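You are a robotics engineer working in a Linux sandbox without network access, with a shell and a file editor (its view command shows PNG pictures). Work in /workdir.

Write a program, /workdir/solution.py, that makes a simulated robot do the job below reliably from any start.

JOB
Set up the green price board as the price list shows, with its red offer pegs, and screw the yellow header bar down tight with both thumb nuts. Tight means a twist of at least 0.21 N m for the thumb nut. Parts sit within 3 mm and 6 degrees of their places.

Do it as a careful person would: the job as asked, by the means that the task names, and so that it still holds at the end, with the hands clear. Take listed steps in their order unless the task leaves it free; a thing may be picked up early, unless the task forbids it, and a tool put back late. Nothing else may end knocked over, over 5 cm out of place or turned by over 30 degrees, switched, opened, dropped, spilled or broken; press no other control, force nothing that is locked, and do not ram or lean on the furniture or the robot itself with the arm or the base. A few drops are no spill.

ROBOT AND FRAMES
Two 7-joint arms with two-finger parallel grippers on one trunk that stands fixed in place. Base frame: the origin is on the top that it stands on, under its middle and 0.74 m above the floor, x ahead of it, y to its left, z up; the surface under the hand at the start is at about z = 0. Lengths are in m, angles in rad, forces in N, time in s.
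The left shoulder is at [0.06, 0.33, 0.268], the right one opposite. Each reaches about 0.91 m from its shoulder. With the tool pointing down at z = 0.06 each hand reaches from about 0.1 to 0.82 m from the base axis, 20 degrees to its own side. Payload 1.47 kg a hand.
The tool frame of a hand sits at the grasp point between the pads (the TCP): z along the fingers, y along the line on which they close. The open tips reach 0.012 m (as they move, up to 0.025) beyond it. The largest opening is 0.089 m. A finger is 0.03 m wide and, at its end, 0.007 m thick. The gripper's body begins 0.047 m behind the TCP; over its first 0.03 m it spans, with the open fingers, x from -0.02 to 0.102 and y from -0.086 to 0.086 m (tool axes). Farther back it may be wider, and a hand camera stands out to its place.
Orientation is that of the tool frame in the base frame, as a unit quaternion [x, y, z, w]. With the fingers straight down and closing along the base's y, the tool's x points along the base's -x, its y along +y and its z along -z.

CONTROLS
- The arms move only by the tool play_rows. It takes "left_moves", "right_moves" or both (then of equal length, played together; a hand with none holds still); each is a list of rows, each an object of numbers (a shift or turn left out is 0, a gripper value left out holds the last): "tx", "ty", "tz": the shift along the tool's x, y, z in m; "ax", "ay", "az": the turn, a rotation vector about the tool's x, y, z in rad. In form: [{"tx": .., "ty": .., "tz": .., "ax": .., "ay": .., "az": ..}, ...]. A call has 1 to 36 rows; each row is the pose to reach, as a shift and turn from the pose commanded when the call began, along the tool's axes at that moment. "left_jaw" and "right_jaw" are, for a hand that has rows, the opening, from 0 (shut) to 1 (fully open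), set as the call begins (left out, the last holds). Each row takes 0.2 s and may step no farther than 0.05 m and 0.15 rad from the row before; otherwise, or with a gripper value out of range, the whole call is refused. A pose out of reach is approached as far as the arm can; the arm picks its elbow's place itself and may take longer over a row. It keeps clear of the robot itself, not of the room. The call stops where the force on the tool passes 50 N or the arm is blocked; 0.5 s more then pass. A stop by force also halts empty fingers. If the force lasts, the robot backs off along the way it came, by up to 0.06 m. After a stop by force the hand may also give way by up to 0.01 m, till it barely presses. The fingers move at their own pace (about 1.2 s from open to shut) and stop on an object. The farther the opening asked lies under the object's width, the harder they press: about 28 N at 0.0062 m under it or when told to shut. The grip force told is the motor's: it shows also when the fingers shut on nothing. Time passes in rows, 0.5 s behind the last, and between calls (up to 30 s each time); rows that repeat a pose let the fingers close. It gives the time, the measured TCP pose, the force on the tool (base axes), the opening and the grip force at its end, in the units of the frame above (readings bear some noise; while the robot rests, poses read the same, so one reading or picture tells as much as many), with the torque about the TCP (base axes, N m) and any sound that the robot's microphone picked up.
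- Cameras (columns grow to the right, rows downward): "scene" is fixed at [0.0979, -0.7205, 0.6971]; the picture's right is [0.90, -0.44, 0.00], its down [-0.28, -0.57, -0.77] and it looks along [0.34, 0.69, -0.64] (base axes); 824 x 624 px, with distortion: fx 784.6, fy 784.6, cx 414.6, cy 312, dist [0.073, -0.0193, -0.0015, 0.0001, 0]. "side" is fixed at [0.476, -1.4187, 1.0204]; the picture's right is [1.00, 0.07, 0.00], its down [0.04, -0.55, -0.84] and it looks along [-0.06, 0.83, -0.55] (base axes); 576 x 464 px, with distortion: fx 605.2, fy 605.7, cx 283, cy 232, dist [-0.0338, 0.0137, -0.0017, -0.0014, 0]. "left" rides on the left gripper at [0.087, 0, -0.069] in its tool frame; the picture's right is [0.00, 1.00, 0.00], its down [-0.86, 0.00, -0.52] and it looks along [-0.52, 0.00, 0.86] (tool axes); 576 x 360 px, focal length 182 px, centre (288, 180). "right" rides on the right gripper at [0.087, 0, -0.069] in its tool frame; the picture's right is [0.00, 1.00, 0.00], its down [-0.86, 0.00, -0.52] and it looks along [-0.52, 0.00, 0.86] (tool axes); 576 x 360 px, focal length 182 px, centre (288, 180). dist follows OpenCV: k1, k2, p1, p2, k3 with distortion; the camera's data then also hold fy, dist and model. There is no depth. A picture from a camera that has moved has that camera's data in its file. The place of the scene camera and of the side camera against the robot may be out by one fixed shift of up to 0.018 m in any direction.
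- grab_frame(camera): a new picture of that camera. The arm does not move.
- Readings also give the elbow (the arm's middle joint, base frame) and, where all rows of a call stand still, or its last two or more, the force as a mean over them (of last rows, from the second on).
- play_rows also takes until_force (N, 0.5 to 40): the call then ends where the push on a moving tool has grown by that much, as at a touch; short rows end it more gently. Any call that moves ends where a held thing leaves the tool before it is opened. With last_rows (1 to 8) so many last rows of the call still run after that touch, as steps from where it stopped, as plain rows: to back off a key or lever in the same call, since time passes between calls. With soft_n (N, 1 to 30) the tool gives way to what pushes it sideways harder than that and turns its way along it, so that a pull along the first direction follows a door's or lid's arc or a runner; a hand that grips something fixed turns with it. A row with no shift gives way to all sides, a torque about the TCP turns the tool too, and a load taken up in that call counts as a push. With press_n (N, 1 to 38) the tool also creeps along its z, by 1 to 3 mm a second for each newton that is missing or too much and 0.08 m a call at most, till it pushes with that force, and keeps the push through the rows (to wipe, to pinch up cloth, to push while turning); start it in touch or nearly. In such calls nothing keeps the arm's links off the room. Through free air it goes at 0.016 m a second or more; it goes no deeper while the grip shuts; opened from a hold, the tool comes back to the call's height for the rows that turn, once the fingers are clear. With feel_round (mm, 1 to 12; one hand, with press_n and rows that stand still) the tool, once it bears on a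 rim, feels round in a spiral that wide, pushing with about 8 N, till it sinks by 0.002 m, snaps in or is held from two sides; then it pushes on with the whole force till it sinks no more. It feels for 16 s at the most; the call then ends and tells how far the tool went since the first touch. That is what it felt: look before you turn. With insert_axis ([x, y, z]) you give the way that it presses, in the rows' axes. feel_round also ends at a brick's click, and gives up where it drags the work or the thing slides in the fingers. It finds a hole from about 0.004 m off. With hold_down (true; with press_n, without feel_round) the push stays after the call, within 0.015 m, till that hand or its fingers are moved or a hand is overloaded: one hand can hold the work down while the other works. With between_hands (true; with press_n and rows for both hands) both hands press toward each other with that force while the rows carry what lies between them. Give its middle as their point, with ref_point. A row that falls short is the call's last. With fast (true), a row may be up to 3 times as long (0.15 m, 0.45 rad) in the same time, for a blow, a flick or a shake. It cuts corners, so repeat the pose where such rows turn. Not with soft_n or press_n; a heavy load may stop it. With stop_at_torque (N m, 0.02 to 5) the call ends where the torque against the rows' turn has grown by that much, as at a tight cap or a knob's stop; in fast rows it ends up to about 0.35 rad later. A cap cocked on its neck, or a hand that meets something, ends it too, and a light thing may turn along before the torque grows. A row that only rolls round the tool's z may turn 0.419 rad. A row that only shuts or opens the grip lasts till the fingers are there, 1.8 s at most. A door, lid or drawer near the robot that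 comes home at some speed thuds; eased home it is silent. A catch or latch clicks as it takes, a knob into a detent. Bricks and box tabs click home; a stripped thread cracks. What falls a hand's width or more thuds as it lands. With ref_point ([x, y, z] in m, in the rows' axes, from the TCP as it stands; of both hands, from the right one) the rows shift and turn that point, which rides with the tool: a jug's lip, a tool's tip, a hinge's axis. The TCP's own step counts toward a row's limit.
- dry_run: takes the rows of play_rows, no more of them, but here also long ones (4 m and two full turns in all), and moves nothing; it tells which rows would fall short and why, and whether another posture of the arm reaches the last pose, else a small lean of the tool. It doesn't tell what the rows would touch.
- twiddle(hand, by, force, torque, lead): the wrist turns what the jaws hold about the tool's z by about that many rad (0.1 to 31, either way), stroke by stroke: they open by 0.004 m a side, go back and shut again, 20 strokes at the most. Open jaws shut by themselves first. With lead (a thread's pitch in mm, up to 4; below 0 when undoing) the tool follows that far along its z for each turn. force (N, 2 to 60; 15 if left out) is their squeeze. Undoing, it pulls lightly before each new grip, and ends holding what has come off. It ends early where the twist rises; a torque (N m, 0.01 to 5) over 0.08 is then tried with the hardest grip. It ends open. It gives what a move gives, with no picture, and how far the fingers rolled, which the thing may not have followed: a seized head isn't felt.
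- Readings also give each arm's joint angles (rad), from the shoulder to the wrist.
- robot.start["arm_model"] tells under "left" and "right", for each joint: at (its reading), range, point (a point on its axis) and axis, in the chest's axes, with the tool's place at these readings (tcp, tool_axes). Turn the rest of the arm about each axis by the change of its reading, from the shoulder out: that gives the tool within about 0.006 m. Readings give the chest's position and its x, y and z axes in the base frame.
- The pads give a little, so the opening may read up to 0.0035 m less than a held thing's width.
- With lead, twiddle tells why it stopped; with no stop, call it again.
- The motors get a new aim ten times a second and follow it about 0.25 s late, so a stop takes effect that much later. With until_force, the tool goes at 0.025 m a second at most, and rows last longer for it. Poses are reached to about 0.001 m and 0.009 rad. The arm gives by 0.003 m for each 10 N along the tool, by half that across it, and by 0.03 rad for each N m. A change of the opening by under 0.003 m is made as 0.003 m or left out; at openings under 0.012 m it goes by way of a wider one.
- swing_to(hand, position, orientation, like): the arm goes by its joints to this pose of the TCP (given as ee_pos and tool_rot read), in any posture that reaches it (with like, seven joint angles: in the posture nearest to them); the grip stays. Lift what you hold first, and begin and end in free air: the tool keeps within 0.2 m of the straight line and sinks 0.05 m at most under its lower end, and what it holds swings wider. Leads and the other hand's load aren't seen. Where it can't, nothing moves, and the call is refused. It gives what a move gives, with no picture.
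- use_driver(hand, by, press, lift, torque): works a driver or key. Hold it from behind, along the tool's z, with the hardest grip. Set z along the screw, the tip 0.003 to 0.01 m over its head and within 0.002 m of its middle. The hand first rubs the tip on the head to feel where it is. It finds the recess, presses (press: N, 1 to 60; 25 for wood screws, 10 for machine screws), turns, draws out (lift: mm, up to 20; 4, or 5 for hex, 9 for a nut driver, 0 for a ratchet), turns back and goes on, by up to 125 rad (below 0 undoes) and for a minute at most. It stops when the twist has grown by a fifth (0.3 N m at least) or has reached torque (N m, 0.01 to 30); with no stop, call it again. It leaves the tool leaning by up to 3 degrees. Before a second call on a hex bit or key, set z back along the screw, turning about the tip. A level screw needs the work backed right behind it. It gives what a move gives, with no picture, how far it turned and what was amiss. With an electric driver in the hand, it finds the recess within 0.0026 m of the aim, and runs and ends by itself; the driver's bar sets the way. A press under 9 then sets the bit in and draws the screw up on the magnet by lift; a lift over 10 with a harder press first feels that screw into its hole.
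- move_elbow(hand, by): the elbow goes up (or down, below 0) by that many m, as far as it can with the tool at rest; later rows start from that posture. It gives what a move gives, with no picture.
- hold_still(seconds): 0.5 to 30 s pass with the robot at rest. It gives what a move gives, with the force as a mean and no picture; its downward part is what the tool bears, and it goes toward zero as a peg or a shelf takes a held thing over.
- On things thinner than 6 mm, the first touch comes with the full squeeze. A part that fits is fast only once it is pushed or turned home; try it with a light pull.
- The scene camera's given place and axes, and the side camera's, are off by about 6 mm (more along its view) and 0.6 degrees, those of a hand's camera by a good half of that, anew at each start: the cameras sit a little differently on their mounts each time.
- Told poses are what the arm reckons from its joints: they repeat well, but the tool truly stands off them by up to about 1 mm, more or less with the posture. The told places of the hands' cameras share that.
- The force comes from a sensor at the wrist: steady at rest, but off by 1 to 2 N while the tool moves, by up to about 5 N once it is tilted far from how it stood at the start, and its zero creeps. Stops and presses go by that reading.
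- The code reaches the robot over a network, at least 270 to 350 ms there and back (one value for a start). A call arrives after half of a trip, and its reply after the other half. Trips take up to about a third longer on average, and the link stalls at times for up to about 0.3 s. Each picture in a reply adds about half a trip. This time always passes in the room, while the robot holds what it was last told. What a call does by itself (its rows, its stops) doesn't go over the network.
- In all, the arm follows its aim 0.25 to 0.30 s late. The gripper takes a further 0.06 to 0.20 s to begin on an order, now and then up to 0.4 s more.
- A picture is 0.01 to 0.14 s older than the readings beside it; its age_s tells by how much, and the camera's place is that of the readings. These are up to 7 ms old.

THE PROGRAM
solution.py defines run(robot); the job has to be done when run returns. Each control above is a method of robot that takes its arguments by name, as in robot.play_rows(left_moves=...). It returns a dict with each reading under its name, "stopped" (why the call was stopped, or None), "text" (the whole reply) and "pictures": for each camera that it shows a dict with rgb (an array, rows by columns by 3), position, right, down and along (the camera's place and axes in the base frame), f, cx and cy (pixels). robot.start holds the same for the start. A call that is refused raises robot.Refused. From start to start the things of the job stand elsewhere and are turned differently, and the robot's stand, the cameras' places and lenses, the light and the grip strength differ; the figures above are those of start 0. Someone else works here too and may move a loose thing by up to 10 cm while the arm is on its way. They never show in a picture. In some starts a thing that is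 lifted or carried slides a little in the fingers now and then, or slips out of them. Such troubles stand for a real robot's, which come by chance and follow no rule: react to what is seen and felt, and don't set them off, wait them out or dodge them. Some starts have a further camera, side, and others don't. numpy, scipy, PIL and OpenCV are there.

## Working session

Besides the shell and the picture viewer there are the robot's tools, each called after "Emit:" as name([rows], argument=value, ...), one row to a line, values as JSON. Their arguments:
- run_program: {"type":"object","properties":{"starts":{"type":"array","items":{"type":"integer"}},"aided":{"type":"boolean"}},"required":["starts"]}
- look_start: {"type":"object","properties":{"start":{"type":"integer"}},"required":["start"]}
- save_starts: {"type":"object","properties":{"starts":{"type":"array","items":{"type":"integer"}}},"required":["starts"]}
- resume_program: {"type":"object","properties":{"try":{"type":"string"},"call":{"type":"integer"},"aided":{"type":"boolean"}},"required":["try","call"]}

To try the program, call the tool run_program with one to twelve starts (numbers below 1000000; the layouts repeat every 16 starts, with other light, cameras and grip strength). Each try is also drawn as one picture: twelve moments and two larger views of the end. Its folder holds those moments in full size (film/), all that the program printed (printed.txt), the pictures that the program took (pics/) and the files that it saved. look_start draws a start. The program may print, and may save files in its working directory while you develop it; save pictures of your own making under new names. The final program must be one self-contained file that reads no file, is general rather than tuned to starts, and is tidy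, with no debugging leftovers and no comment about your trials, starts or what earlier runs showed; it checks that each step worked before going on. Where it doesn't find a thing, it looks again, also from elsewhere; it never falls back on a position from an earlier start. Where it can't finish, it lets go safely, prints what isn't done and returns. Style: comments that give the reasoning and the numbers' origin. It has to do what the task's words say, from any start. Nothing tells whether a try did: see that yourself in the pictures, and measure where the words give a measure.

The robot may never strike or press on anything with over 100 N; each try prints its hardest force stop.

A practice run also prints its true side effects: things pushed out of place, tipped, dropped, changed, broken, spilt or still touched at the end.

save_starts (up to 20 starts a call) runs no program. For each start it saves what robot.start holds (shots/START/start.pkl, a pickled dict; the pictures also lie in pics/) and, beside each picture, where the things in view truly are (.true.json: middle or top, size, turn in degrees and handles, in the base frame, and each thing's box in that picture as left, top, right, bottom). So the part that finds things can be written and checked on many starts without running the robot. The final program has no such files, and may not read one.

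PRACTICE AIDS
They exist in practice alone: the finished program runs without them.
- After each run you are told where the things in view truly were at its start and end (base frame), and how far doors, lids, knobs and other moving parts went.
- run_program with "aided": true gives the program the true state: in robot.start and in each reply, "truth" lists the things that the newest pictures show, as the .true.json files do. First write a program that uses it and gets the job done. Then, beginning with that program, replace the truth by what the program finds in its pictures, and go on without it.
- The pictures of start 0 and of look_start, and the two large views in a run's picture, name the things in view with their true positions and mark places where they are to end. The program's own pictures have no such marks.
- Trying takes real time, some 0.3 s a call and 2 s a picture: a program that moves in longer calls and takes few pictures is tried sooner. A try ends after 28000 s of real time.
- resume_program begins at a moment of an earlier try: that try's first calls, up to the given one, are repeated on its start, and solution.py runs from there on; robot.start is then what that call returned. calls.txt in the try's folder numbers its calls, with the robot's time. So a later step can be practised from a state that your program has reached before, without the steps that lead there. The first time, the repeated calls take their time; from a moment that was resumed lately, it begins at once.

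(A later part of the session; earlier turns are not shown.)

```bash
cd /workdir && cat src/40_find* src/50_arm*
```

```text
PRINT_CELL = 1.25 * MM


class Lettering:
    """The prints that one shape can bear, on the face whose pose in the shape's frame is given."""

    def __init__(self, face, columns, rows, labels, least):
        self.face, self.window, self.labels, self.least = face, (rows, columns), list(labels) * 2, least
        inks = {}
        for names, text in PRINTS.items():
            lines = [row.split("|")[1:-1] for row in text.strip().split("\n")]
            for name, art in zip(names, zip(*lines)):
                inks[name] = np.float32([[" .+#".index(mark) for mark in row] for row in art])
        papers = []
        # Each print is kept sharp and blurred; else a far 9 or 0 would look most like an 8.
        for blur, label in itertools.product((0.8, 1.6), labels):
            margins = [((size - part) // 2,) * 2 for size, part in zip(self.window, inks[label].shape)]
            papers.append(-cv2.GaussianBlur(np.pad(inks[label], margins), (0, 0), blur))
        self.papers = self.patterns(np.array(papers))

    def patterns(self, patches):
        patches = patches.reshape(-1, np.prod(self.window))
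        return unit(patches - patches.mean(1, keepdims=True))

    def compare(self, view, mask, face, slack=1, scale=1.0):
        """The best matching print within slack cells of a face: correlation, label and shift."""
        rows, columns = (np.arange(size + 2 * slack) - (size - 1) / 2 - slack for size in self.window)
        cell = PRINT_CELL * scale
        uv = view.project(place(face, grid(-rows, columns, [0.0])[:, :, 0][..., [1, 0, 2]] * cell))
        patch, seen = pixels(view.smooth(cell, face[:3, 3]), uv), pixels(mask, uv, 0) > 0
        if seen.mean() < 0.7 or unit(view.eye - face[:3, 3]) @ face[:3, 2] < 0.3:
            return 0.0, None, np.zeros(3)
        patch[~seen] = np.median(patch[seen])
        windows = np.lib.stride_tricks.sliding_window_view(patch, self.window)
        scores = self.patterns(windows) @ self.papers.T
        best, label = np.unravel_index(scores.argmax(), scores.shape)
        down, right = np.array(divmod(best, 2 * slack + 1)) - slack
        return scores.max(), self.labels[label], np.array([right, -down, 0]) * cell


# The last number is the least correlation that counts: between those of true and of chance matches.
LETTERING = {NUMBER: Lettering(SLOPE, 18, 24, "0123456789", 0.88),
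             NAME: Lettering(SLOPE, 42, 24, ("pine", "softener", "drink mix"), 0.74),
             BAR: Lettering(frame((0, 0, 12 * MM)), 96, 20, ["bar"], 0.78)}


def guess_block(view, mask, shape, point):
    """Turn a block about a spot of print until its face matches: correlation and pose."""
    lettering, pose = LETTERING[shape], flat(*point[:2])
    for yaws, slack in ((np.radians(np.arange(0, 360, 15)), 4), (np.radians([-8, -4, 0, 4, 8]), 1)):
        trials = [pose @ flat(0, 0, 0, yaw) for yaw in yaws]
        matches = [lettering.compare(view, mask, trial @ SLOPE, slack) for trial in trials]
        best = np.argmax([match[0] for match in matches])
        score, _, shift = matches[best]
        pose = trials[best] @ frame(shift)
    return score, pose


def hue_contrast(view, mask, shape, pose):
    """For a peg or a nut: the redness or yellowness of its top, and how much less lies round it."""
    hue, radius = view.red if shape is PEG else view.yellow, shape.size[0] / 2 / MM
    top = place(pose, circle(0, 0, shape.size[2] / MM, radius - 3.5) * MM)
    middle = view.project(top).mean(0)
    outline = view.project(place(pose, shape.points[shape.showing(place(inv(pose), view.eye), True)]))
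    around = middle + (outline - middle) * 1.15 + 2 * unit(outline - middle)
    if view.sample(mask, top, 0).mean() < 0.7:
        return 0.0, 0.0
    # Glare may bleach the top, but then not the side.
    inside = max(np.median(view.sample(hue, top)), np.percentile(pixels(hue, middle + (outline - middle) * 0.8), 70))
    return inside, inside - np.percentile(pixels(hue, around), 65)


def examine(view, mask, shape, pose):
    """Fit a shape near a pose and see what it is. None if it is not there."""
    if shape in LETTERING:
        found = fit([view], [mask], shape, pose, ON_TABLE, (3, 2, 1.2))
        match, label, _ = LETTERING[shape].compare(view, mask, found.pose @ LETTERING[shape].face)
        good = match > LETTERING[shape].least and match + found.support > 1.45
    else:
        found = fit([view], [mask], shape, pose, ROUND_ON_TABLE, (5, 3, 2, 1.2))
        label = "peg" if shape is PEG else "nut"
        inside, match = hue_contrast(view, mask, shape, found.pose)
        good = inside > 0.3 and match > 0.15 and found.support > 0.65 and match + found.support > 1.08
    if DEBUG: DEBUG(view, shape, label, found, match, good)  #DBG
    if good:
        return Thing(label, shape, found.pose, match + found.support, length(view.eye - found.pose[:3, 3]))


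def spots(view, mask):
    """Where a picture has print, red discs and holes in yellow, seen as from above."""
    cell = 1.5 * MM
    points = grid(*[view.eye[k] + np.arange(-0.33, 0.33, cell) for k in (0, 1)], [0.02])[:, :, 0]
    usable = view.sample(mask, points, 0) * (length(points - view.eye) < min(0.45, 2 * view.eye[2]))
    grey, red, yellow = (view.sample(image, points) for image in (view.grey, view.red, view.yellow))

    def peaks(image, least, height):
        rays = points[(image == ndimage.maximum_filter(image, 13)) & (image * usable > least)] - view.eye
        return view.eye + rays * (height - view.eye[2]) / rays[:, 2:]

    paper = cv2.morphologyEx(grey, cv2.MORPH_CLOSE, np.ones((6, 6), np.uint8))
    ink = np.clip((paper - grey) / (paper + 20) - 0.1, 0, 1) * usable
    ring = np.uint8(np.abs(length(grid(*[np.arange(-7, 8) * cell] * 2)) - 8.5 * MM) < 1.2 * MM)
    holes = ((1 - cv2.GaussianBlur(grey, (0, 0), 1.2) / (cv2.erode(grey, ring) + 1))
             * (cv2.erode(yellow, ring) > 0.2))
    return (peaks(cv2.GaussianBlur(ink, (0, 0), 4.5), 0.015, 26 * MM),
            peaks(cv2.GaussianBlur(red, (0, 0), 4), 0.3, 18 * MM), peaks(holes, 0.12, 14 * MM))


def find_parts(view, known, blockers, board):
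    """The parts that stand on the table in a picture; known ones are looked for where they were."""
    mask = view.open_pixels(blockers)
    prints, reds, holes = spots(view, mask * view.open_pixels([board]))
    guesses = [(thing.shape, thing.pose) for thing in known]
    for point in prints:
        for shape in (NUMBER, NAME):
            score, pose = guess_block(view, mask, shape, point)
            guesses += [(shape, pose)] * int(score > LETTERING[shape].least - 0.12)
    guesses += [(PEG, flat(*point[:2])) for point in reds] + [(NUT, flat(*point[:2])) for point in holes]
    guesses += [(BAR, flat(*(a + b)[:2] / 2, 0, np.arctan2(*(b - a)[1::-1])))
                for a, b in itertools.permutations(holes, 2) if abs(length(b - a) - 0.16) < 0.008]
    things = []
    found = filter(None, (examine(view, mask, shape, pose) for shape, pose in guesses))
    for thing in sorted(found, key=lambda each: -each.score):
        if not any(thing.overlaps(other) for other in things):
            things.append(thing)
    return things


def read_list(views, sheet):
    """What the list shows: (label, x, y in mm on the board) for each block and peg; None if unclear."""
    masks, wanted = [view.open_pixels() for view in views], []
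    for list_y, y in zip(LIST_ROWS, ROWS):
        for shape, list_x, x in zip((NAME, NUMBER, NUMBER, NUMBER), (LIST_NAME_X,) + LIST_DIGIT_X, (NAME_X,) + DIGIT_X):
            # A tile is 41.5 mm high and a block's face 32.3 mm, and the print is scaled alike.
            face = sheet @ frame((list_x * MM, list_y * MM, 0))
            score, label, _ = max((LETTERING[shape].compare(view, mask, face, 2, 41.5 / 32.3)
                                   for view, mask in zip(views, masks)), key=lambda match: match[0])
            if score < 0.6:
                return None
            wanted.append((label, x, y))
        dot = place(sheet, circle(LIST_PEG_X, list_y, 0, 6) * MM)
        reds = [np.median(view.sample(view.red, dot)) for view, mask in zip(views, masks)
                if view.sample(mask, dot, 0).all()]
        if not reds:
            return None
        wanted += [("peg", PEG_X, y)] * int(np.median(reds) > 0.25)
    return wanted


# --------------------------------------------------------------------------------------
# The arms
# --------------------------------------------------------------------------------------

class Arm:
    """One arm: its kinematics, the room that it takes up, and its moves."""

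    def __init__(self, robot, side):
        self.robot, self.side, self.reading = robot, side, robot.start
        model = robot.start["arm_model"][side]
        chest = from_axes(robot.start["chest position"], robot.start["chest axes"])
        self.zero, self.limits = np.array(model["at"]), np.array(model["range"])
        self.points = place(chest, model["point"])
        self.axes = unit(np.array(model["axis"]) @ chest[:3, :3].T)
        self.tool = chest @ from_axes(model["tcp"], model["tool_axes"])
        self.base = self.points[0, :2]
        self.sign = np.sign(self.base[1])
        self.aim = self.measured()
        self.resting = self.joints()  # its posture while the other arm works
        self.held = None              # the part between its fingers, in the tool's frame
        self.least_opening = 0.0      # below this, the fingers have lost that part
        camera = robot.start["pictures"][side]
        self.mount = inv(self.aim) @ from_axes(camera["position"], [camera[way] for way in ("right", "down", "along")])

    def read(self, name):
        return self.reading[f"{self.side}_{name}"]

    def measured(self):
        return frame(self.read("ee_pos"), Rotation.from_quat(self.read("tool_rot")).as_rotvec())

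    def joints(self):
        return np.array(self.read("joint angles"))

    def forward(self, angles):
        """Tool poses, joint points and joint axes for rows of joint angles."""
        moved = np.tile(np.eye(4), (len(angles), 1, 1))
        points, axes = [], []
        for point, axis, angle in zip(self.points, self.axes, (angles - self.zero).T):
            points.append(moved[:, :3, :3] @ point + moved[:, :3, 3])
            axes.append(moved[:, :3, :3] @ axis)
            joint = np.tile(np.eye(4), (len(angles), 1, 1))
            joint[:, :3, :3] = Rotation.from_rotvec(angle[:, None] * axis).as_matrix()
            joint[:, :3, 3] = point - joint[:, :3, :3] @ point
            moved = moved @ joint
        return moved @ self.tool, np.stack(points, 1), np.stack(axes, 1)

    def roll_sense(self):
        """1 if a roll about the tool's z winds the last joint up, else -1."""
        return np.sign(self.axes[6] @ self.tool[:3, 2])

    def bearing(self, poses):
        offset = poses[..., :2, 3] - self.base
        return np.arctan2(offset[..., 1], offset[..., 0])

    def inverse(self, poses):
        """Joint angles with the elbow right above the arm's line, and their room to the limits."""
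        angles = np.tile([0.0, 0.1, 0.0, 2.1, 0.0, 1.0, 0.0], (len(poses), 1))
        angles[:, 0] = self.axes[0, 2] * wrap(self.bearing(poses)
                                              - self.bearing(self.forward(angles[:1])[0]))
        tools, _, axes = self.forward(angles)
        roll = np.arctan2(-poses[:, 0, 1], poses[:, 1, 1]) - np.arctan2(-tools[:, 0, 1], tools[:, 1, 1])
        angles[:, 6] = np.sign(axes[:, 6, 2]) * roll
        free = [0, 1, 3, 4, 5, 6]
        for _ in range(25):
            tools, points, axes = self.forward(angles)
            turn = turn_of(poses[:, :3, :3] @ tools[:, :3, :3].transpose(0, 2, 1))
            error = np.hstack([poses[:, :3, 3] - tools[:, :3, 3], 0.3 * turn])
            if length(error).max() < 0.5 * MM:
                break
            rates = np.concatenate([np.cross(axes, tools[:, None, :3, 3] - points), 0.3 * axes], 2)[:, free]
            step = np.linalg.solve(rates @ rates.transpose(0, 2, 1) + 1e-4 * np.eye(6),
                                   rates @ error[..., None])[..., 0]
            angles[:, free] += step / np.maximum(1, np.abs(step).max(1, keepdims=True) / 0.4)
        angles[:, 6] = wrap(angles[:, 6])
        spare = np.minimum(angles - self.limits[:, 0], self.limits[:, 1] - angles)
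        # Near the end of its last joint the arm swings its elbow aside, so that one keeps more.
        spare[:, 6] -= 0.15
        return angles, np.where(length(error) < MM, spare.min(1), -1.0)

    def balls(self, angles):
        """Balls (centres, radii) round the upper arm, forearm, wrist and gripper body.

        The motor housings stand out to one side of the shoulder and the elbow; both sides
        are covered, since the two arms are not built as mirror images.
        """
        tools, points, axes = self.forward(angles)
        shoulder, elbow, wrist, flange = points[:, 0], points[:, 3], points[:, 4], points[:, 6]
        down = tools[:, :3, 2]
        centres = [shoulder + side * 0.07 * axes[:, 1] for side in (-1, 1)]
        centres += [shoulder + t * (elbow - shoulder) for t in (0.35, 0.65)]
        centres += [elbow + side * 0.06 * axes[:, 3] for side in (-1, 1)]
        centres += [elbow + t * (wrist - elbow) for t in (0.25, 0.5, 0.75)]
        centres += [wrist + side * 0.04 * axes[:, 5] for side in (-1, 1)]
        centres += [flange + reach * down for reach in (-0.097, -0.05, 0.0, 0.04)]
        radii = [0.055] * 2 + [0.07] * 2 + [0.055] * 2 + [0.075, 0.06, 0.05] + [0.048] * 2 + [0.05] * 4
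        return np.stack(centres, 1), np.array(radii)

    def sweep(self, start, roll, goal):
        """Poses from start to goal, round the arm's own column, turning the way the wrist can.

        roll is the last joint's angle at the start.
        """
        ends = []
        for pose in (start, goal):
            yaw = yaw_of(pose)
            ends.append([length(pose[:2, 3] - self.base), self.bearing(pose), pose[2, 3], yaw,
                         *turn_of(inv(tool_pose(0, 0, 0, yaw)) @ pose)])
        first, change = np.array(ends[0]), np.diff(ends, axis=0)[0]
        angles, _ = self.inverse(goal[None])
        rough = change[1] + np.sign(self.forward(angles)[2][0, 6, 2]) * (angles[0, 6] - roll)
        change[3] = rough + wrap(change[3] - rough)
        way = length([change[0], change[1] * max(ends[0][0], ends[1][0]), change[2]])
        count = int(max(way / 0.035, (abs(change[3]) + length(change[4:])) / 0.14)) + 1
        poses = []
        for t in np.arange(1, count + 1) / count:
            radius, bearing, z, yaw, *lean = first + t * change
            x, y = self.base + radius * np.array([np.cos(bearing), np.sin(bearing)])
            poses.append(tool_pose(x, y, z, yaw) @ frame(turn=lean))
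        return np.array(poses)

    def rows(self, poses):
        steps = inv(self.aim) @ poses
        turns = turn_of(steps)
        # Past half a turn a rotation vector flips, and the robot would go the other way round.
        for before, turn in zip(turns, turns[1:]):
            if length(turn - before) > np.pi:
                turn -= 2 * np.pi * unit(turn)
        return [dict(zip(("tx", "ty", "tz", "ax", "ay", "az"), map(float, row)))
                for row in np.hstack([steps[:, :3, 3], turns])]

    def play(self, rows, goal, opening=None, **options):
        """Play rows that end at goal, and keep track of the pose that is then commanded."""
        if opening is not None:
            options[f"{self.side}_jaw"] = min(1.0, opening / FULL_OPENING)
        self.reading = self.robot.play_rows(**{f"{self.side}_moves": rows}, **options)
        # The tool goes in steps of about 1 mm and 0.009 rad, so a smaller miss is half chance;
        # a larger one means that the commanded pose itself is no longer the goal.
        miss = inv(goal) @ self.measured()
        shift, turn = miss[:3, 3], turn_of(miss)
        self.aim = goal @ frame(np.where(np.abs(shift) > MM, shift, shift / 2),
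                                np.where(np.abs(turn) > 0.009, turn, turn / 2))
        if self.reading["stopped"] and "force on the tool changed" not in self.reading["stopped"]: log("  stopped", self.reading["stopped"][:150])  #DBG
        if self.held is not None and self.read("opening") < self.least_opening:
            raise Slipped(f"the {self.held.label} slipped out of the fingers")
        return length(shift) < 4 * MM and length(turn) < 0.04

    def follow(self, poses, **options):
        """Go through the poses and settle; False where the tool was stopped or fell short."""
        poses = np.concatenate([poses, poses[-1:]])
        for part in np.array_split(poses, -(-len(poses) // 20)):
            if not self.play(self.rows(part), part[-1], **options) or self.reading["stopped"]:
                return False
        return True

    def move(self, goal, step=0.02, **options):
        return self.follow(line(self.aim, goal, step), **options)

    def stay(self, rows=1, **options):
        return self.play([{"tx": 0.0}] * rows, self.aim, **options)

    def roll(self, angle, step=0.4, **options):
        """Turn about the tool's own z; rows that do nothing else may be 0.419 rad long."""
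        count = int(abs(angle) / step) + 1
        for part in np.array_split(np.full(count, angle / count), -(-count // 36)):
            rows = [{"az": float(turn)} for turn in part.cumsum()]
            self.play(rows, self.aim @ flat(0, 0, 0, part.sum()), **options)
            if self.reading["stopped"]:
                return False
        return True

    def set_opening(self, opening):
        self.stay(opening=opening)
        return self.read("opening")

    def look(self):
        picture = self.robot.grab_frame(camera=self.side)["pictures"][self.side]
        return View(picture, self.measured(), self.read("opening"), self.mount)

    def can_follow(self, poses):
        """Ask the robot itself, which knows its own body, whether it reaches all the poses."""
        picked = poses[np.linspace(0, len(poses) - 1, min(len(poses), 20)).round().astype(int)]
        try:
            reply = self.robot.dry_run(**{f"{self.side}_moves": self.rows(picked)})
        except self.robot.Refused:
            return False
        if "fall short" in reply["text"]: log("  dry run", reply["text"][:300])  #DBG
        return "fall short" not in reply["text"]

    def raise_elbow(self):
        """The collision model has the elbow right above the arm's line, its highest place."""
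        nominal = self.forward(self.inverse(self.aim[None])[0])[1][0, 3]
        astray = length(nominal - self.forward(self.joints()[None])[1][0, 3]) > 0.04
        if astray:
            self.reading = self.robot.move_elbow(hand=self.side, by=0.3)
        return astray
```

```bash
cd /workdir && cat src/60_room* src/70_hands*
```

```text
# --------------------------------------------------------------------------------------
# What stands where, and which moves keep clear of it
# --------------------------------------------------------------------------------------

# The trunk's post, its plate and its mast, each as the two ends of an axis and a radius.
TRUNK = [((0, 0, 0), (0, 0, 0.06), 0.045), ((-0.09, 0, 0.105), (0.05, 0, 0.105), 0.03),
         ((0, 0, 0.11), (-0.13, 0, 0.7), 0.03)]


def distance_to_rod(a, b, radius, points):
    a, b = np.array(a), np.array(b)
    along = np.clip((points - a) @ (b - a) / ((b - a) @ (b - a)), 0, 1)
    return length(points - a - along[..., None] * (b - a)) - radius


class Room:
    """The price list, the board, the parts, and a map of how high anything else may stand."""

    CELL = 0.012

    def __init__(self, arms):
        self.arms, self.sheet, self.board = arms, None, None
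        self.loose = []    # parts that lie about, in the base frame
        self.mounted = []  # parts that are in place, in the board's frame
        self.voxels = grid(np.arange(-0.1, 0.95, self.CELL), np.arange(-0.85, 0.85, self.CELL),
                           np.arange(0.045, 0.3, 0.025))
        self.free = np.zeros(self.voxels.shape[:3], bool)
        self.heights = np.zeros(self.voxels.shape[:2])
        self.bare = np.zeros(self.voxels.shape[:2], bool)

    def on_board(self):
        """Boxes of the studs and of the parts that are in place."""
        studs = [Thing("stud", STUD, flat(x * MM, y * MM, BOARD_TOP)) for x, y in STUDS]
        return [Box(self.board @ thing.box().pose, thing.box().half) for thing in studs + self.mounted]

    def board_box(self):
        return Thing("board", BOARD, self.board).box()

    def blockers(self):
        return [sheet_box(self.sheet)] + self.on_board()

    def carve(self, view):
        """Air is free wherever a picture shows bare table, or the board, behind it."""
        logs = np.log(cv2.GaussianBlur(view.rgb, (0, 0), 1.2) + 6)
        hue, mask = logs[..., :2] - logs[..., 1:], view.open_pixels([sheet_box(self.sheet)])
        rings = place(self.board, np.vstack([circle(0, 0, 0, radius, 60) for radius in (0.16, 0.2, 0.25)]))
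        rings = rings[view.sample(mask, rings, 0) > 0]
        if len(rings) < 30:
            return
        # The table's hue varies by about 0.1 under shadows and glare; white and grey lie 0.2 off.
        bare = np.uint8((np.abs(hue - np.median(view.sample(hue, rings), 0)) < (0.12, 0.16)).all(2))
        floor = self.voxels[:, :, 0] * (1, 1, 0)
        self.bare |= (view.sample(bare * mask, floor, 0) > 0) & (length(floor - view.eye) < 0.45)
        view.paint(bare, hull_of(self.board_box()))
        bare = cv2.erode(bare * mask, np.ones((4, 4), np.uint8))
        self.free |= (view.sample(bare, self.voxels, 0) > 0) & (self.voxels[..., 2] < view.eye[2] - 0.02)
        # Things stand on the table, so each column is taken up to its lowest free level.
        lowest = self.free.argmax(2)
        heights = np.where(self.free.any(2), self.voxels[0, 0, lowest, 2] * (lowest > 0), 0.29)
        self.heights = ndimage.maximum_filter(heights, 3)

    def note(self, view):
        """Bring the loose parts up to date with a picture."""
        self.carve(view)
        mask = view.open_pixels(self.blockers())
        seen = [thing for thing in self.loose if length(thing.middle() - view.eye) < 0.45
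                and view.sample(mask, thing.middle(), 0)]
        found = find_parts(view, seen, self.blockers(), self.board_box())
        for old in list(self.loose):
            distance = length(old.middle() - view.eye)
            same = [new for new in found if new.overlaps(old)]
            if same and old.seen_from < 0.8 * distance and gap(old.pose, same[0].pose)[0] < 8 * MM:
                found.remove(same[0])
            elif same or (distance < 0.22 and view.sample(mask, hull_of(old.box()), 0).all()):
                self.loose.remove(old)
        self.loose += found

    def free_spots(self):
        """Places on the table with 4.5 cm of nothing round them, those between the arms first."""
        spots = self.voxels[ndimage.distance_transform_edt(self.bare) * self.CELL > 0.045, 0] * (1, 1, 0)
        for box in [self.board_box()] + [thing.box() for thing in self.loose]:
            spots = spots[distance_to(box, spots) > 0.045]
        spots = spots[distance_to(sheet_box(self.sheet), spots) > 0.1]
        while len(spots):
            best = spots[length(spots - (0.33, 0, 0)).argmin()]
            yield best
            spots = spots[length(spots - best) > 0.1]

    def judge(self, arm, poses, opening, held=None, ignore=None):
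        """Room to spare (below 0: not to be done) and the share of the hand that may meet clutter."""
        angles, spare = arm.inverse(poses)
        if spare.min() < 0.02:
            return -1.0, 1.0
        points = hand_points(opening)
        if held is not None:
            points = np.vstack([points, place(held.pose, held.shape.points[::4])])
        hand = points @ poses[:, :3, :3].transpose(0, 2, 1) + poses[:, None, :3, 3]
        balls, radii = arm.balls(angles)
        # The first six balls are the shoulder, the upper arm and the elbow.
        spots = np.concatenate([hand, balls[:, 6:]], 1)
        sizes = np.r_[np.zeros(len(points)), radii[6:]]
        rods = TRUNK + [((*each.base, 0), (*each.base, 0.27), 0.052) for each in self.arms]
        rooms = [(distance_to_rod(*rod, spots) - sizes).min() for rod in rods] + [hand[..., 2].min() - MM]
        other, = (each for each in self.arms if each is not arm)
        far, far_radii = other.balls(other.resting[None])
        rooms.append((length(balls[:, :, None] - far) - radii[:, None] - far_radii).min() - 0.03)
        if self.sheet is not None:
            rooms.append((distance_to(sheet_box(self.sheet), spots) - sizes).min() - 0.006)
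            low = hand[hand[..., 2] < 0.07]
            boxes = [thing.box() for thing in self.loose if thing is not ignore] + self.on_board()
            rooms += [distance_to(box, low).min(initial=1) - MM for box in boxes + [self.board_box()]]
        cells = np.round((spots[..., :2] - self.voxels[0, 0, 0, :2]) / self.CELL).astype(int)
        cells = np.clip(cells, 0, np.array(self.heights.shape) - 1)
        crowded = self.heights[cells[..., 0], cells[..., 1]] > spots[..., 2] - sizes
        return min(rooms), crowded.mean(1).max()

    def routes(self, arm, goal):
        """Ways to a goal, the shorter first: straight, or by way of higher and freer poses."""
        def stops(pose):
            x, y = arm.base + 0.3 * unit(pose[:2, 3] - arm.base)
            return [[]] + [[lifted(pose, z - pose[2, 3])] for z in (0.17, 0.25, 0.34) if z > pose[2, 3] + 0.02] \
                + [[tool_pose(x, y, z, yaw_of(pose))] for z in (0.2, 0.34)]

        ways = [[arm.aim] + first + last + [goal] for first in stops(arm.aim) for last in stops(goal)]
        for way in sorted(ways, key=lambda poses: sum(gap(a, b)[0] + 0.01 for a, b in zip(poses, poses[1:]))):
            rolls = np.r_[arm.joints()[6], arm.inverse(np.array(way[1:]))[0][:, 6]]
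            yield np.vstack([arm.sweep(a, roll, b) for a, roll, b in zip(way, rolls, way[1:])])

    def clear_routes(self, arm, goal, opening):
        """The ways to a goal that touch nothing known: the uncrowded ones first, the others after."""
        room, allowed = self.judge(arm, goal[None], opening, arm.held)
        if room < 0:
            return
        # The way out of a tight place can be no better than that place.
        room, crowding = self.judge(arm, arm.aim[None], opening, arm.held)
        least, allowed = (min(0, room), max(allowed, crowding)) if room > -1 else (0, allowed)
        crowded = []
        for poses in self.routes(arm, goal):
            room, crowding = self.judge(arm, poses[min(1, len(poses) - 1):], opening, arm.held)
            if room >= least and crowding <= allowed:
                yield poses
            elif room >= least:
                crowded.append((crowding, poses))
        yield from (poses for _, poses in sorted(crowded, key=lambda each: each[0]))


# --------------------------------------------------------------------------------------
# Grips
# --------------------------------------------------------------------------------------

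# pose is the tool's in the part's frame.
Grip = namedtuple("Grip", "pose width")

HOVER = 0.065  # lifts a held part's foot 2 cm above the studs and all that is on the board
SPARE = 0.010  # the fingers come down this much wider than a part, and let go by as much
TIPS = frame((0, 0, -tip_reach(0.025)))


def placing_grips(shape):
    """Upright grips that fit between the rows, the fingertips 3 mm above the board at the end."""
    tips = {PEG: 9.5, NUT: 5.0, BAR: 3.2}.get(shape, 10.2) * MM
    yaws = (0, np.pi) if shape in LETTERING else np.arange(12) * np.pi / 6
    return [Grip(tool_pose(0, 0, tips, yaw) @ TIPS, shape.size[1]) for yaw in yaws]


def shifting_grips(thing, rest):
    """Grips, leaning ones too, that suit both the way a part lies and the way it is to rest."""
    shape, ups = thing.shape, np.array([thing.pose[2, :3], rest[2, :3]])
    middle, upward = shape.points.mean(0), unit(ups.sum(0))
    floors = (shape.hull @ ups.T).min(0)
    steps = 4 if shape in LETTERING else 12
    for yaw, tilt in itertools.product(np.arange(steps) * 2 * np.pi / steps, np.arange(24) * np.pi / 12):
        pose = frame(middle) @ tool_pose(0, 0, 0, yaw, tilt) @ TIPS
        width = np.abs(pose[:2, 1]) @ shape.size[:2] if shape in LETTERING else shape.size[0]
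        slants = ups @ pose[:3, :3]
        if width < 0.06 and (np.abs(slants[:, 1]) < (0.45, 0.05)).all() and slants[:, 2].max() < -0.4:
            # The fingertips reach up to 3 mm past the middle, and the whole hand stays off the table.
            lowest = (place(pose, hand_points(width)) @ ups.T).min(0) - floors
            rise = max(-3 * MM, *((2.5 * MM - lowest) / (ups @ upward)))
            if rise < 6 * MM:
                yield Grip(frame(rise * upward) @ pose, width)


def clear_of(pose):
    """The pose from which the tool comes to a grasp: back along the fingers, and HOVER higher."""
    back = pose @ frame((0, 0, -0.04))
    return lifted(back, pose[2, 3] + HOVER - back[2, 3])


# --------------------------------------------------------------------------------------
# Looking, picking up, putting in and screwing down
# --------------------------------------------------------------------------------------

class Hands:
    """The two arms at work in the room, one at a time."""

    def __init__(self, robot):
        self.arms = [Arm(robot, "left"), Arm(robot, "right")]
        self.room = Room(self.arms)
        self.active = None

    def use(self, arm):
        if self.active not in (arm, None):
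            self.park(self.active)
        self.active = arm

    def park(self, arm):
        """High up beside its own shoulder, where it is out of the other arm's way."""
        if not any(self.go(arm, tool_pose(x, arm.sign * 0.5, 0.35, -arm.sign * np.pi / 4)) for x in (0.23, 0.28)):
            raise Trouble(f"the {arm.side} arm found no way out")
        arm.resting, self.active = arm.joints(), None

    def go(self, arm, goal, opening=None):
        """Travel through free air. False if there is no way; Trouble if the arm was stopped."""
        routes = self.room.clear_routes(arm, goal, max(opening or 0, arm.read("opening")))
        poses = next(filter(arm.can_follow, itertools.islice(routes, 5)), None)
        if poses is None:
            log("  no route", arm.side, xyz(arm.aim), xyz(goal))  #DBG
            return False
        if not arm.follow(poses, opening=opening):
            raise Trouble(f"the {arm.side} arm did not get through: {arm.reading['stopped']}")
        if arm.raise_elbow():
            arm.move(goal)
        return True

    def look(self, arm):
        view = arm.look()
        keep(self, arm, view)  #DBG
        return view

    def look_from(self, arm, poses):
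        """A picture from the first of the poses that is in the clear; or None."""
        for pose in poses:
            room, crowding = self.room.judge(arm, pose[None], FULL_OPENING)
            if room > 0.008 and crowding == 0:
                self.use(arm)
                if self.go(arm, pose, FULL_OPENING):
                    return self.look(arm)

    def refit_board(self, arm, view):
        """The board slides under a few newtons, so it is measured anew before each use."""
        room = self.room
        blockers = room.blockers() + [thing.box() for thing in room.loose]
        if arm.held is not None:
            blockers.append(Box(view.tool @ arm.held.box().pose, arm.held.box().half))
        masks = [view.open_pixels(blockers)]
        found = fit([view], masks, BOARD, room.board, ON_TABLE, (3, 2, 1.2))
        if found.support < 0.6:
            found = fit([view], masks, BOARD, room.board, ON_TABLE, (20, 12, 8, 5, 3, 2, 1.2))
        log("  board", xyz(inv(room.board) @ found.pose), "%.2f" % found.support, found.count)  #DBG
        if found.support < 0.6 or found.count < 60:
            raise BoardLost("the board is not where it was")
        room.board = found.pose
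        # With its posture, the arm's reckoning of the camera is out by up to 1 mm and 0.006 rad.
        # The board is level, so where it seems not to be, the camera is put right.
        seeming = fit([view], masks, BOARD, room.board, (MM,) * 3 + (0.005,) * 3, (2, 1.2)).pose
        view.seat(inv(view.tool) @ room.board @ inv(seeming) @ view.camera)

    def look_closely(self, arm, thing):
        """The part as a picture from right above shows it; None if it is no longer there."""
        self.room.note(self.look(arm))
        same = [new for new in self.room.loose if new.label == thing.label and new is not thing
                and gap(new.pose, thing.pose)[0] < 0.008 and gap(new.pose, thing.pose)[1] < 0.2]
        log("  close look", [(t.label, xyz(t.pose), "%.2f" % t.score) for t in same])  #DBG
        self.room.loose = [each for each in self.room.loose if each is not thing]
        return same[0] if same else None

    def pick(self, arm, thing, grip):
        """Close the fingers on a part that has just been seen, and lift it."""
        grasp, opening = thing.pose @ grip.pose, grip.width + SPARE
        way = line(clear_of(grasp), grasp)
        if self.room.judge(arm, way, opening, ignore=thing)[0] < 0 or not arm.can_follow(way):
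            raise Trouble(f"the fingers do not fit round the {thing.label}")
        arm.move(way[0])
        width = arm.move(grasp, until_force=8) and arm.set_opening(0)
        log("  grip", width, xyz(inv(grasp) @ arm.measured()))  #DBG
        # The pads give by up to 3.5 mm.
        if not -3.5 * MM < width - grip.width < 2 * MM:
            thing.seen_from = 1.0
            raise Trouble(f"the fingers did not close on the {thing.label}")
        self.room.loose.remove(thing)
        # The pads centre the part between them and square it up, but leave the rest as it was.
        held = inv(grip.pose)
        held[[0, 2], 3] = (inv(arm.measured()) @ thing.pose)[[0, 2], 3]
        arm.held, arm.least_opening = Thing(thing.label, thing.shape, held), width - 6 * MM
        arm.move(clear_of(grasp))

    def measure_hold(self, arm, view):
        """Find the part between the pads, where it may have slid or swung."""
        shape, before = arm.held.shape, view.tool @ arm.held.pose
        # The camera looks between the fingers, so they hide nothing of what they hold.
        masks = [view.open_pixels()]
        view.paint(masks[0], hull_of(Thing(None, shape, before).box(), 8 * MM))
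        found = fit([view], masks, shape, before, ON_TABLE if shape in LETTERING else ROUND_ON_TABLE, (3, 2, 1.2))
        free = fit([view], masks, shape, found.pose, (.005, .005, .005, .05, .05, .02 if shape in LETTERING else 1e-6), (3, 2, 1.2))  #DBG
        log("  in hand", (inv(view.tool) @ found.pose - arm.held.pose)[:3, 3] * 1000, "%.2f" % found.support, "free", (inv(view.tool) @ free.pose - arm.held.pose)[:3, 3] * 1000, turn_of(free.pose @ inv(before)) @ view.tool[:3, :3] * 57.3, "%.2f" % free.support)  #DBG
        if found.support < 0.5:
            raise Trouble(f"the {arm.held.label} is not in the hand as it should be")
        arm.held.pose = inv(view.tool) @ found.pose

    def hover(self, arm, spot, grip):
        """Bring the held part above a spot on the board; returns the tool's pose that puts it there."""
        goal = self.room.board @ spot @ grip.pose
        if not self.go(arm, lifted(goal, HOVER + 0.005 - spot[2, 3])):
            raise Trouble(f"no way to the place of the {arm.held.label}")
        view = self.look(arm)
        self.refit_board(arm, view)
        self.measure_hold(arm, view)
        # Seen aslant, the pockets' rims show 0.6 mm nearer to the camera than the parts feel them.
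        return self.room.board @ spot @ inv(arm.held.pose) @ frame((-0.6 * MM, 0, 0))

    def insert(self, arm, slot, spot, grip):
        """Put the held part into its slot, and feel that it is all the way down."""
        rim = slot.entry - spot[2, 3]
        for _ in range(4):
            goal = self.hover(arm, spot, grip)
            above = lifted(goal, rim + 6 * MM)
            arm.follow(np.vstack([line(arm.aim, above), line(above, lifted(goal, -2 * MM), 3 * MM)]), until_force=4)
            arm.stay(5, press_n=6)
            log("  press", xyz(inv(goal) @ arm.measured()), np.array(arm.read("force")) @ goal[:3, :3])  #DBG
            for feel in (2, 3, None):
                if arm.measured()[2, 3] - goal[2, 3] < slot.slack:
                    return
                if feel:
                    arm.stay(2, press_n=8, feel_round=feel)
                    log("  feel", xyz(inv(goal) @ arm.measured()), np.array(arm.read("force")) @ goal[:3, :3])  #DBG
            arm.move(lifted(arm.aim, goal[2, 3] + rim + 0.02 - arm.aim[2, 3]))
        raise Trouble(f"the {slot.label} does not go into its place")

    def let_go(self, arm):
        arm.held = None
        arm.set_opening(arm.read("opening") + SPARE)
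        arm.move(clear_of(arm.aim))

    def set_down(self, arm, pose):
        """Stand the held part on the table."""
        held, goal = arm.held, pose @ inv(arm.held.pose)
        if not self.go(arm, clear_of(goal)):
            raise Trouble(f"no way to put the {held.label} down")
        above = lifted(goal, 0.012)
        arm.follow(np.vstack([line(arm.aim, above), line(above, lifted(goal, -2 * MM), 3 * MM)]), until_force=4)
        log("  set down", xyz(inv(goal) @ arm.measured()))  #DBG
        if arm.measured()[2, 3] - goal[2, 3] > 8 * MM:
            raise Trouble(f"something is in the way under the {held.label}")
        self.room.loose.append(Thing(held.label, held.shape, pose, seen_from=1.0))
        self.let_go(arm)

    def stroke_range(self, arm):
        """How far the tool can roll from where it is, back (below 0) and forth."""
        ends = []
        for way in (-0.15, 0.15):
            poses = np.array([arm.aim @ flat(0, 0, 0, way * k) for k in range(1, 22)])
            count = next((k for k, pose in enumerate(poses)
                          if self.room.judge(arm, pose[None], NUT.size[0] + SPARE)[0] < 0
                          or abs(arm.joints()[6] + arm.roll_sense() * way * (k + 1)) > 2.8), len(poses))
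            while count and not arm.can_follow(poses[:count]):
                count = max(0, count - 3)
            ends.append(way * count)
        return ends

    def screw_down(self, arm):
        """Turn the nut that is in the fingers down its stud, stroke by stroke, and tighten it."""
        arm.held, home = None, arm.aim
        back, forth = self.stroke_range(arm)
        log("  strokes", back, forth)  #DBG
        if forth - back < 1.5:
            raise Trouble("there is no room to turn the nut")
        sunk, turned = home[2, 3], 0.0

        def regrip():
            arm.set_opening(NUT.size[0] + 8 * MM)
            arm.roll(-((yaw_of(home) - yaw_of(arm.aim) - back + 0.3) % (2 * np.pi) - 0.3))
            arm.move(tool_pose(*home[:2, 3], max(sunk - turned * PITCH / (2 * np.pi), NUT_SEAT + 0.030), yaw_of(arm.aim)))
            if abs(arm.set_opening(0) - NUT.size[0]) > 4 * MM:
                raise Trouble("the nut is not on its stud")

        while turned < 12 * 2 * np.pi:
            regrip()
            # The nut seats after about six turns; a stop comes 0.25 s late, so the last ones are slow.
            step = 0.4 if turned < 4.4 * 2 * np.pi else 0.1
            free = arm.roll(forth - back, step, press_n=2, stop_at_torque=0.12)
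            turned += (yaw_of(home) - yaw_of(arm.aim) - back + 0.3) % (2 * np.pi) - 0.3
            log("  stroke %.2f turns" % (turned / 6.283), xyz(arm.measured()), arm.read("ft_torque"), arm.read("opening"))  #DBG
            if not free:
                for torque in (0.35, 0.28):
                    regrip()
                    slack = arm.read("ft_torque")[2]
                    free = arm.roll(1.1, 0.03, stop_at_torque=torque)
                    log("  tighten", torque, free, "%.2f" % (arm.read("ft_torque")[2] - slack), xyz(arm.measured()))  #DBG
                    if not free:
                        return
        raise Trouble("the nut does not come tight")
```

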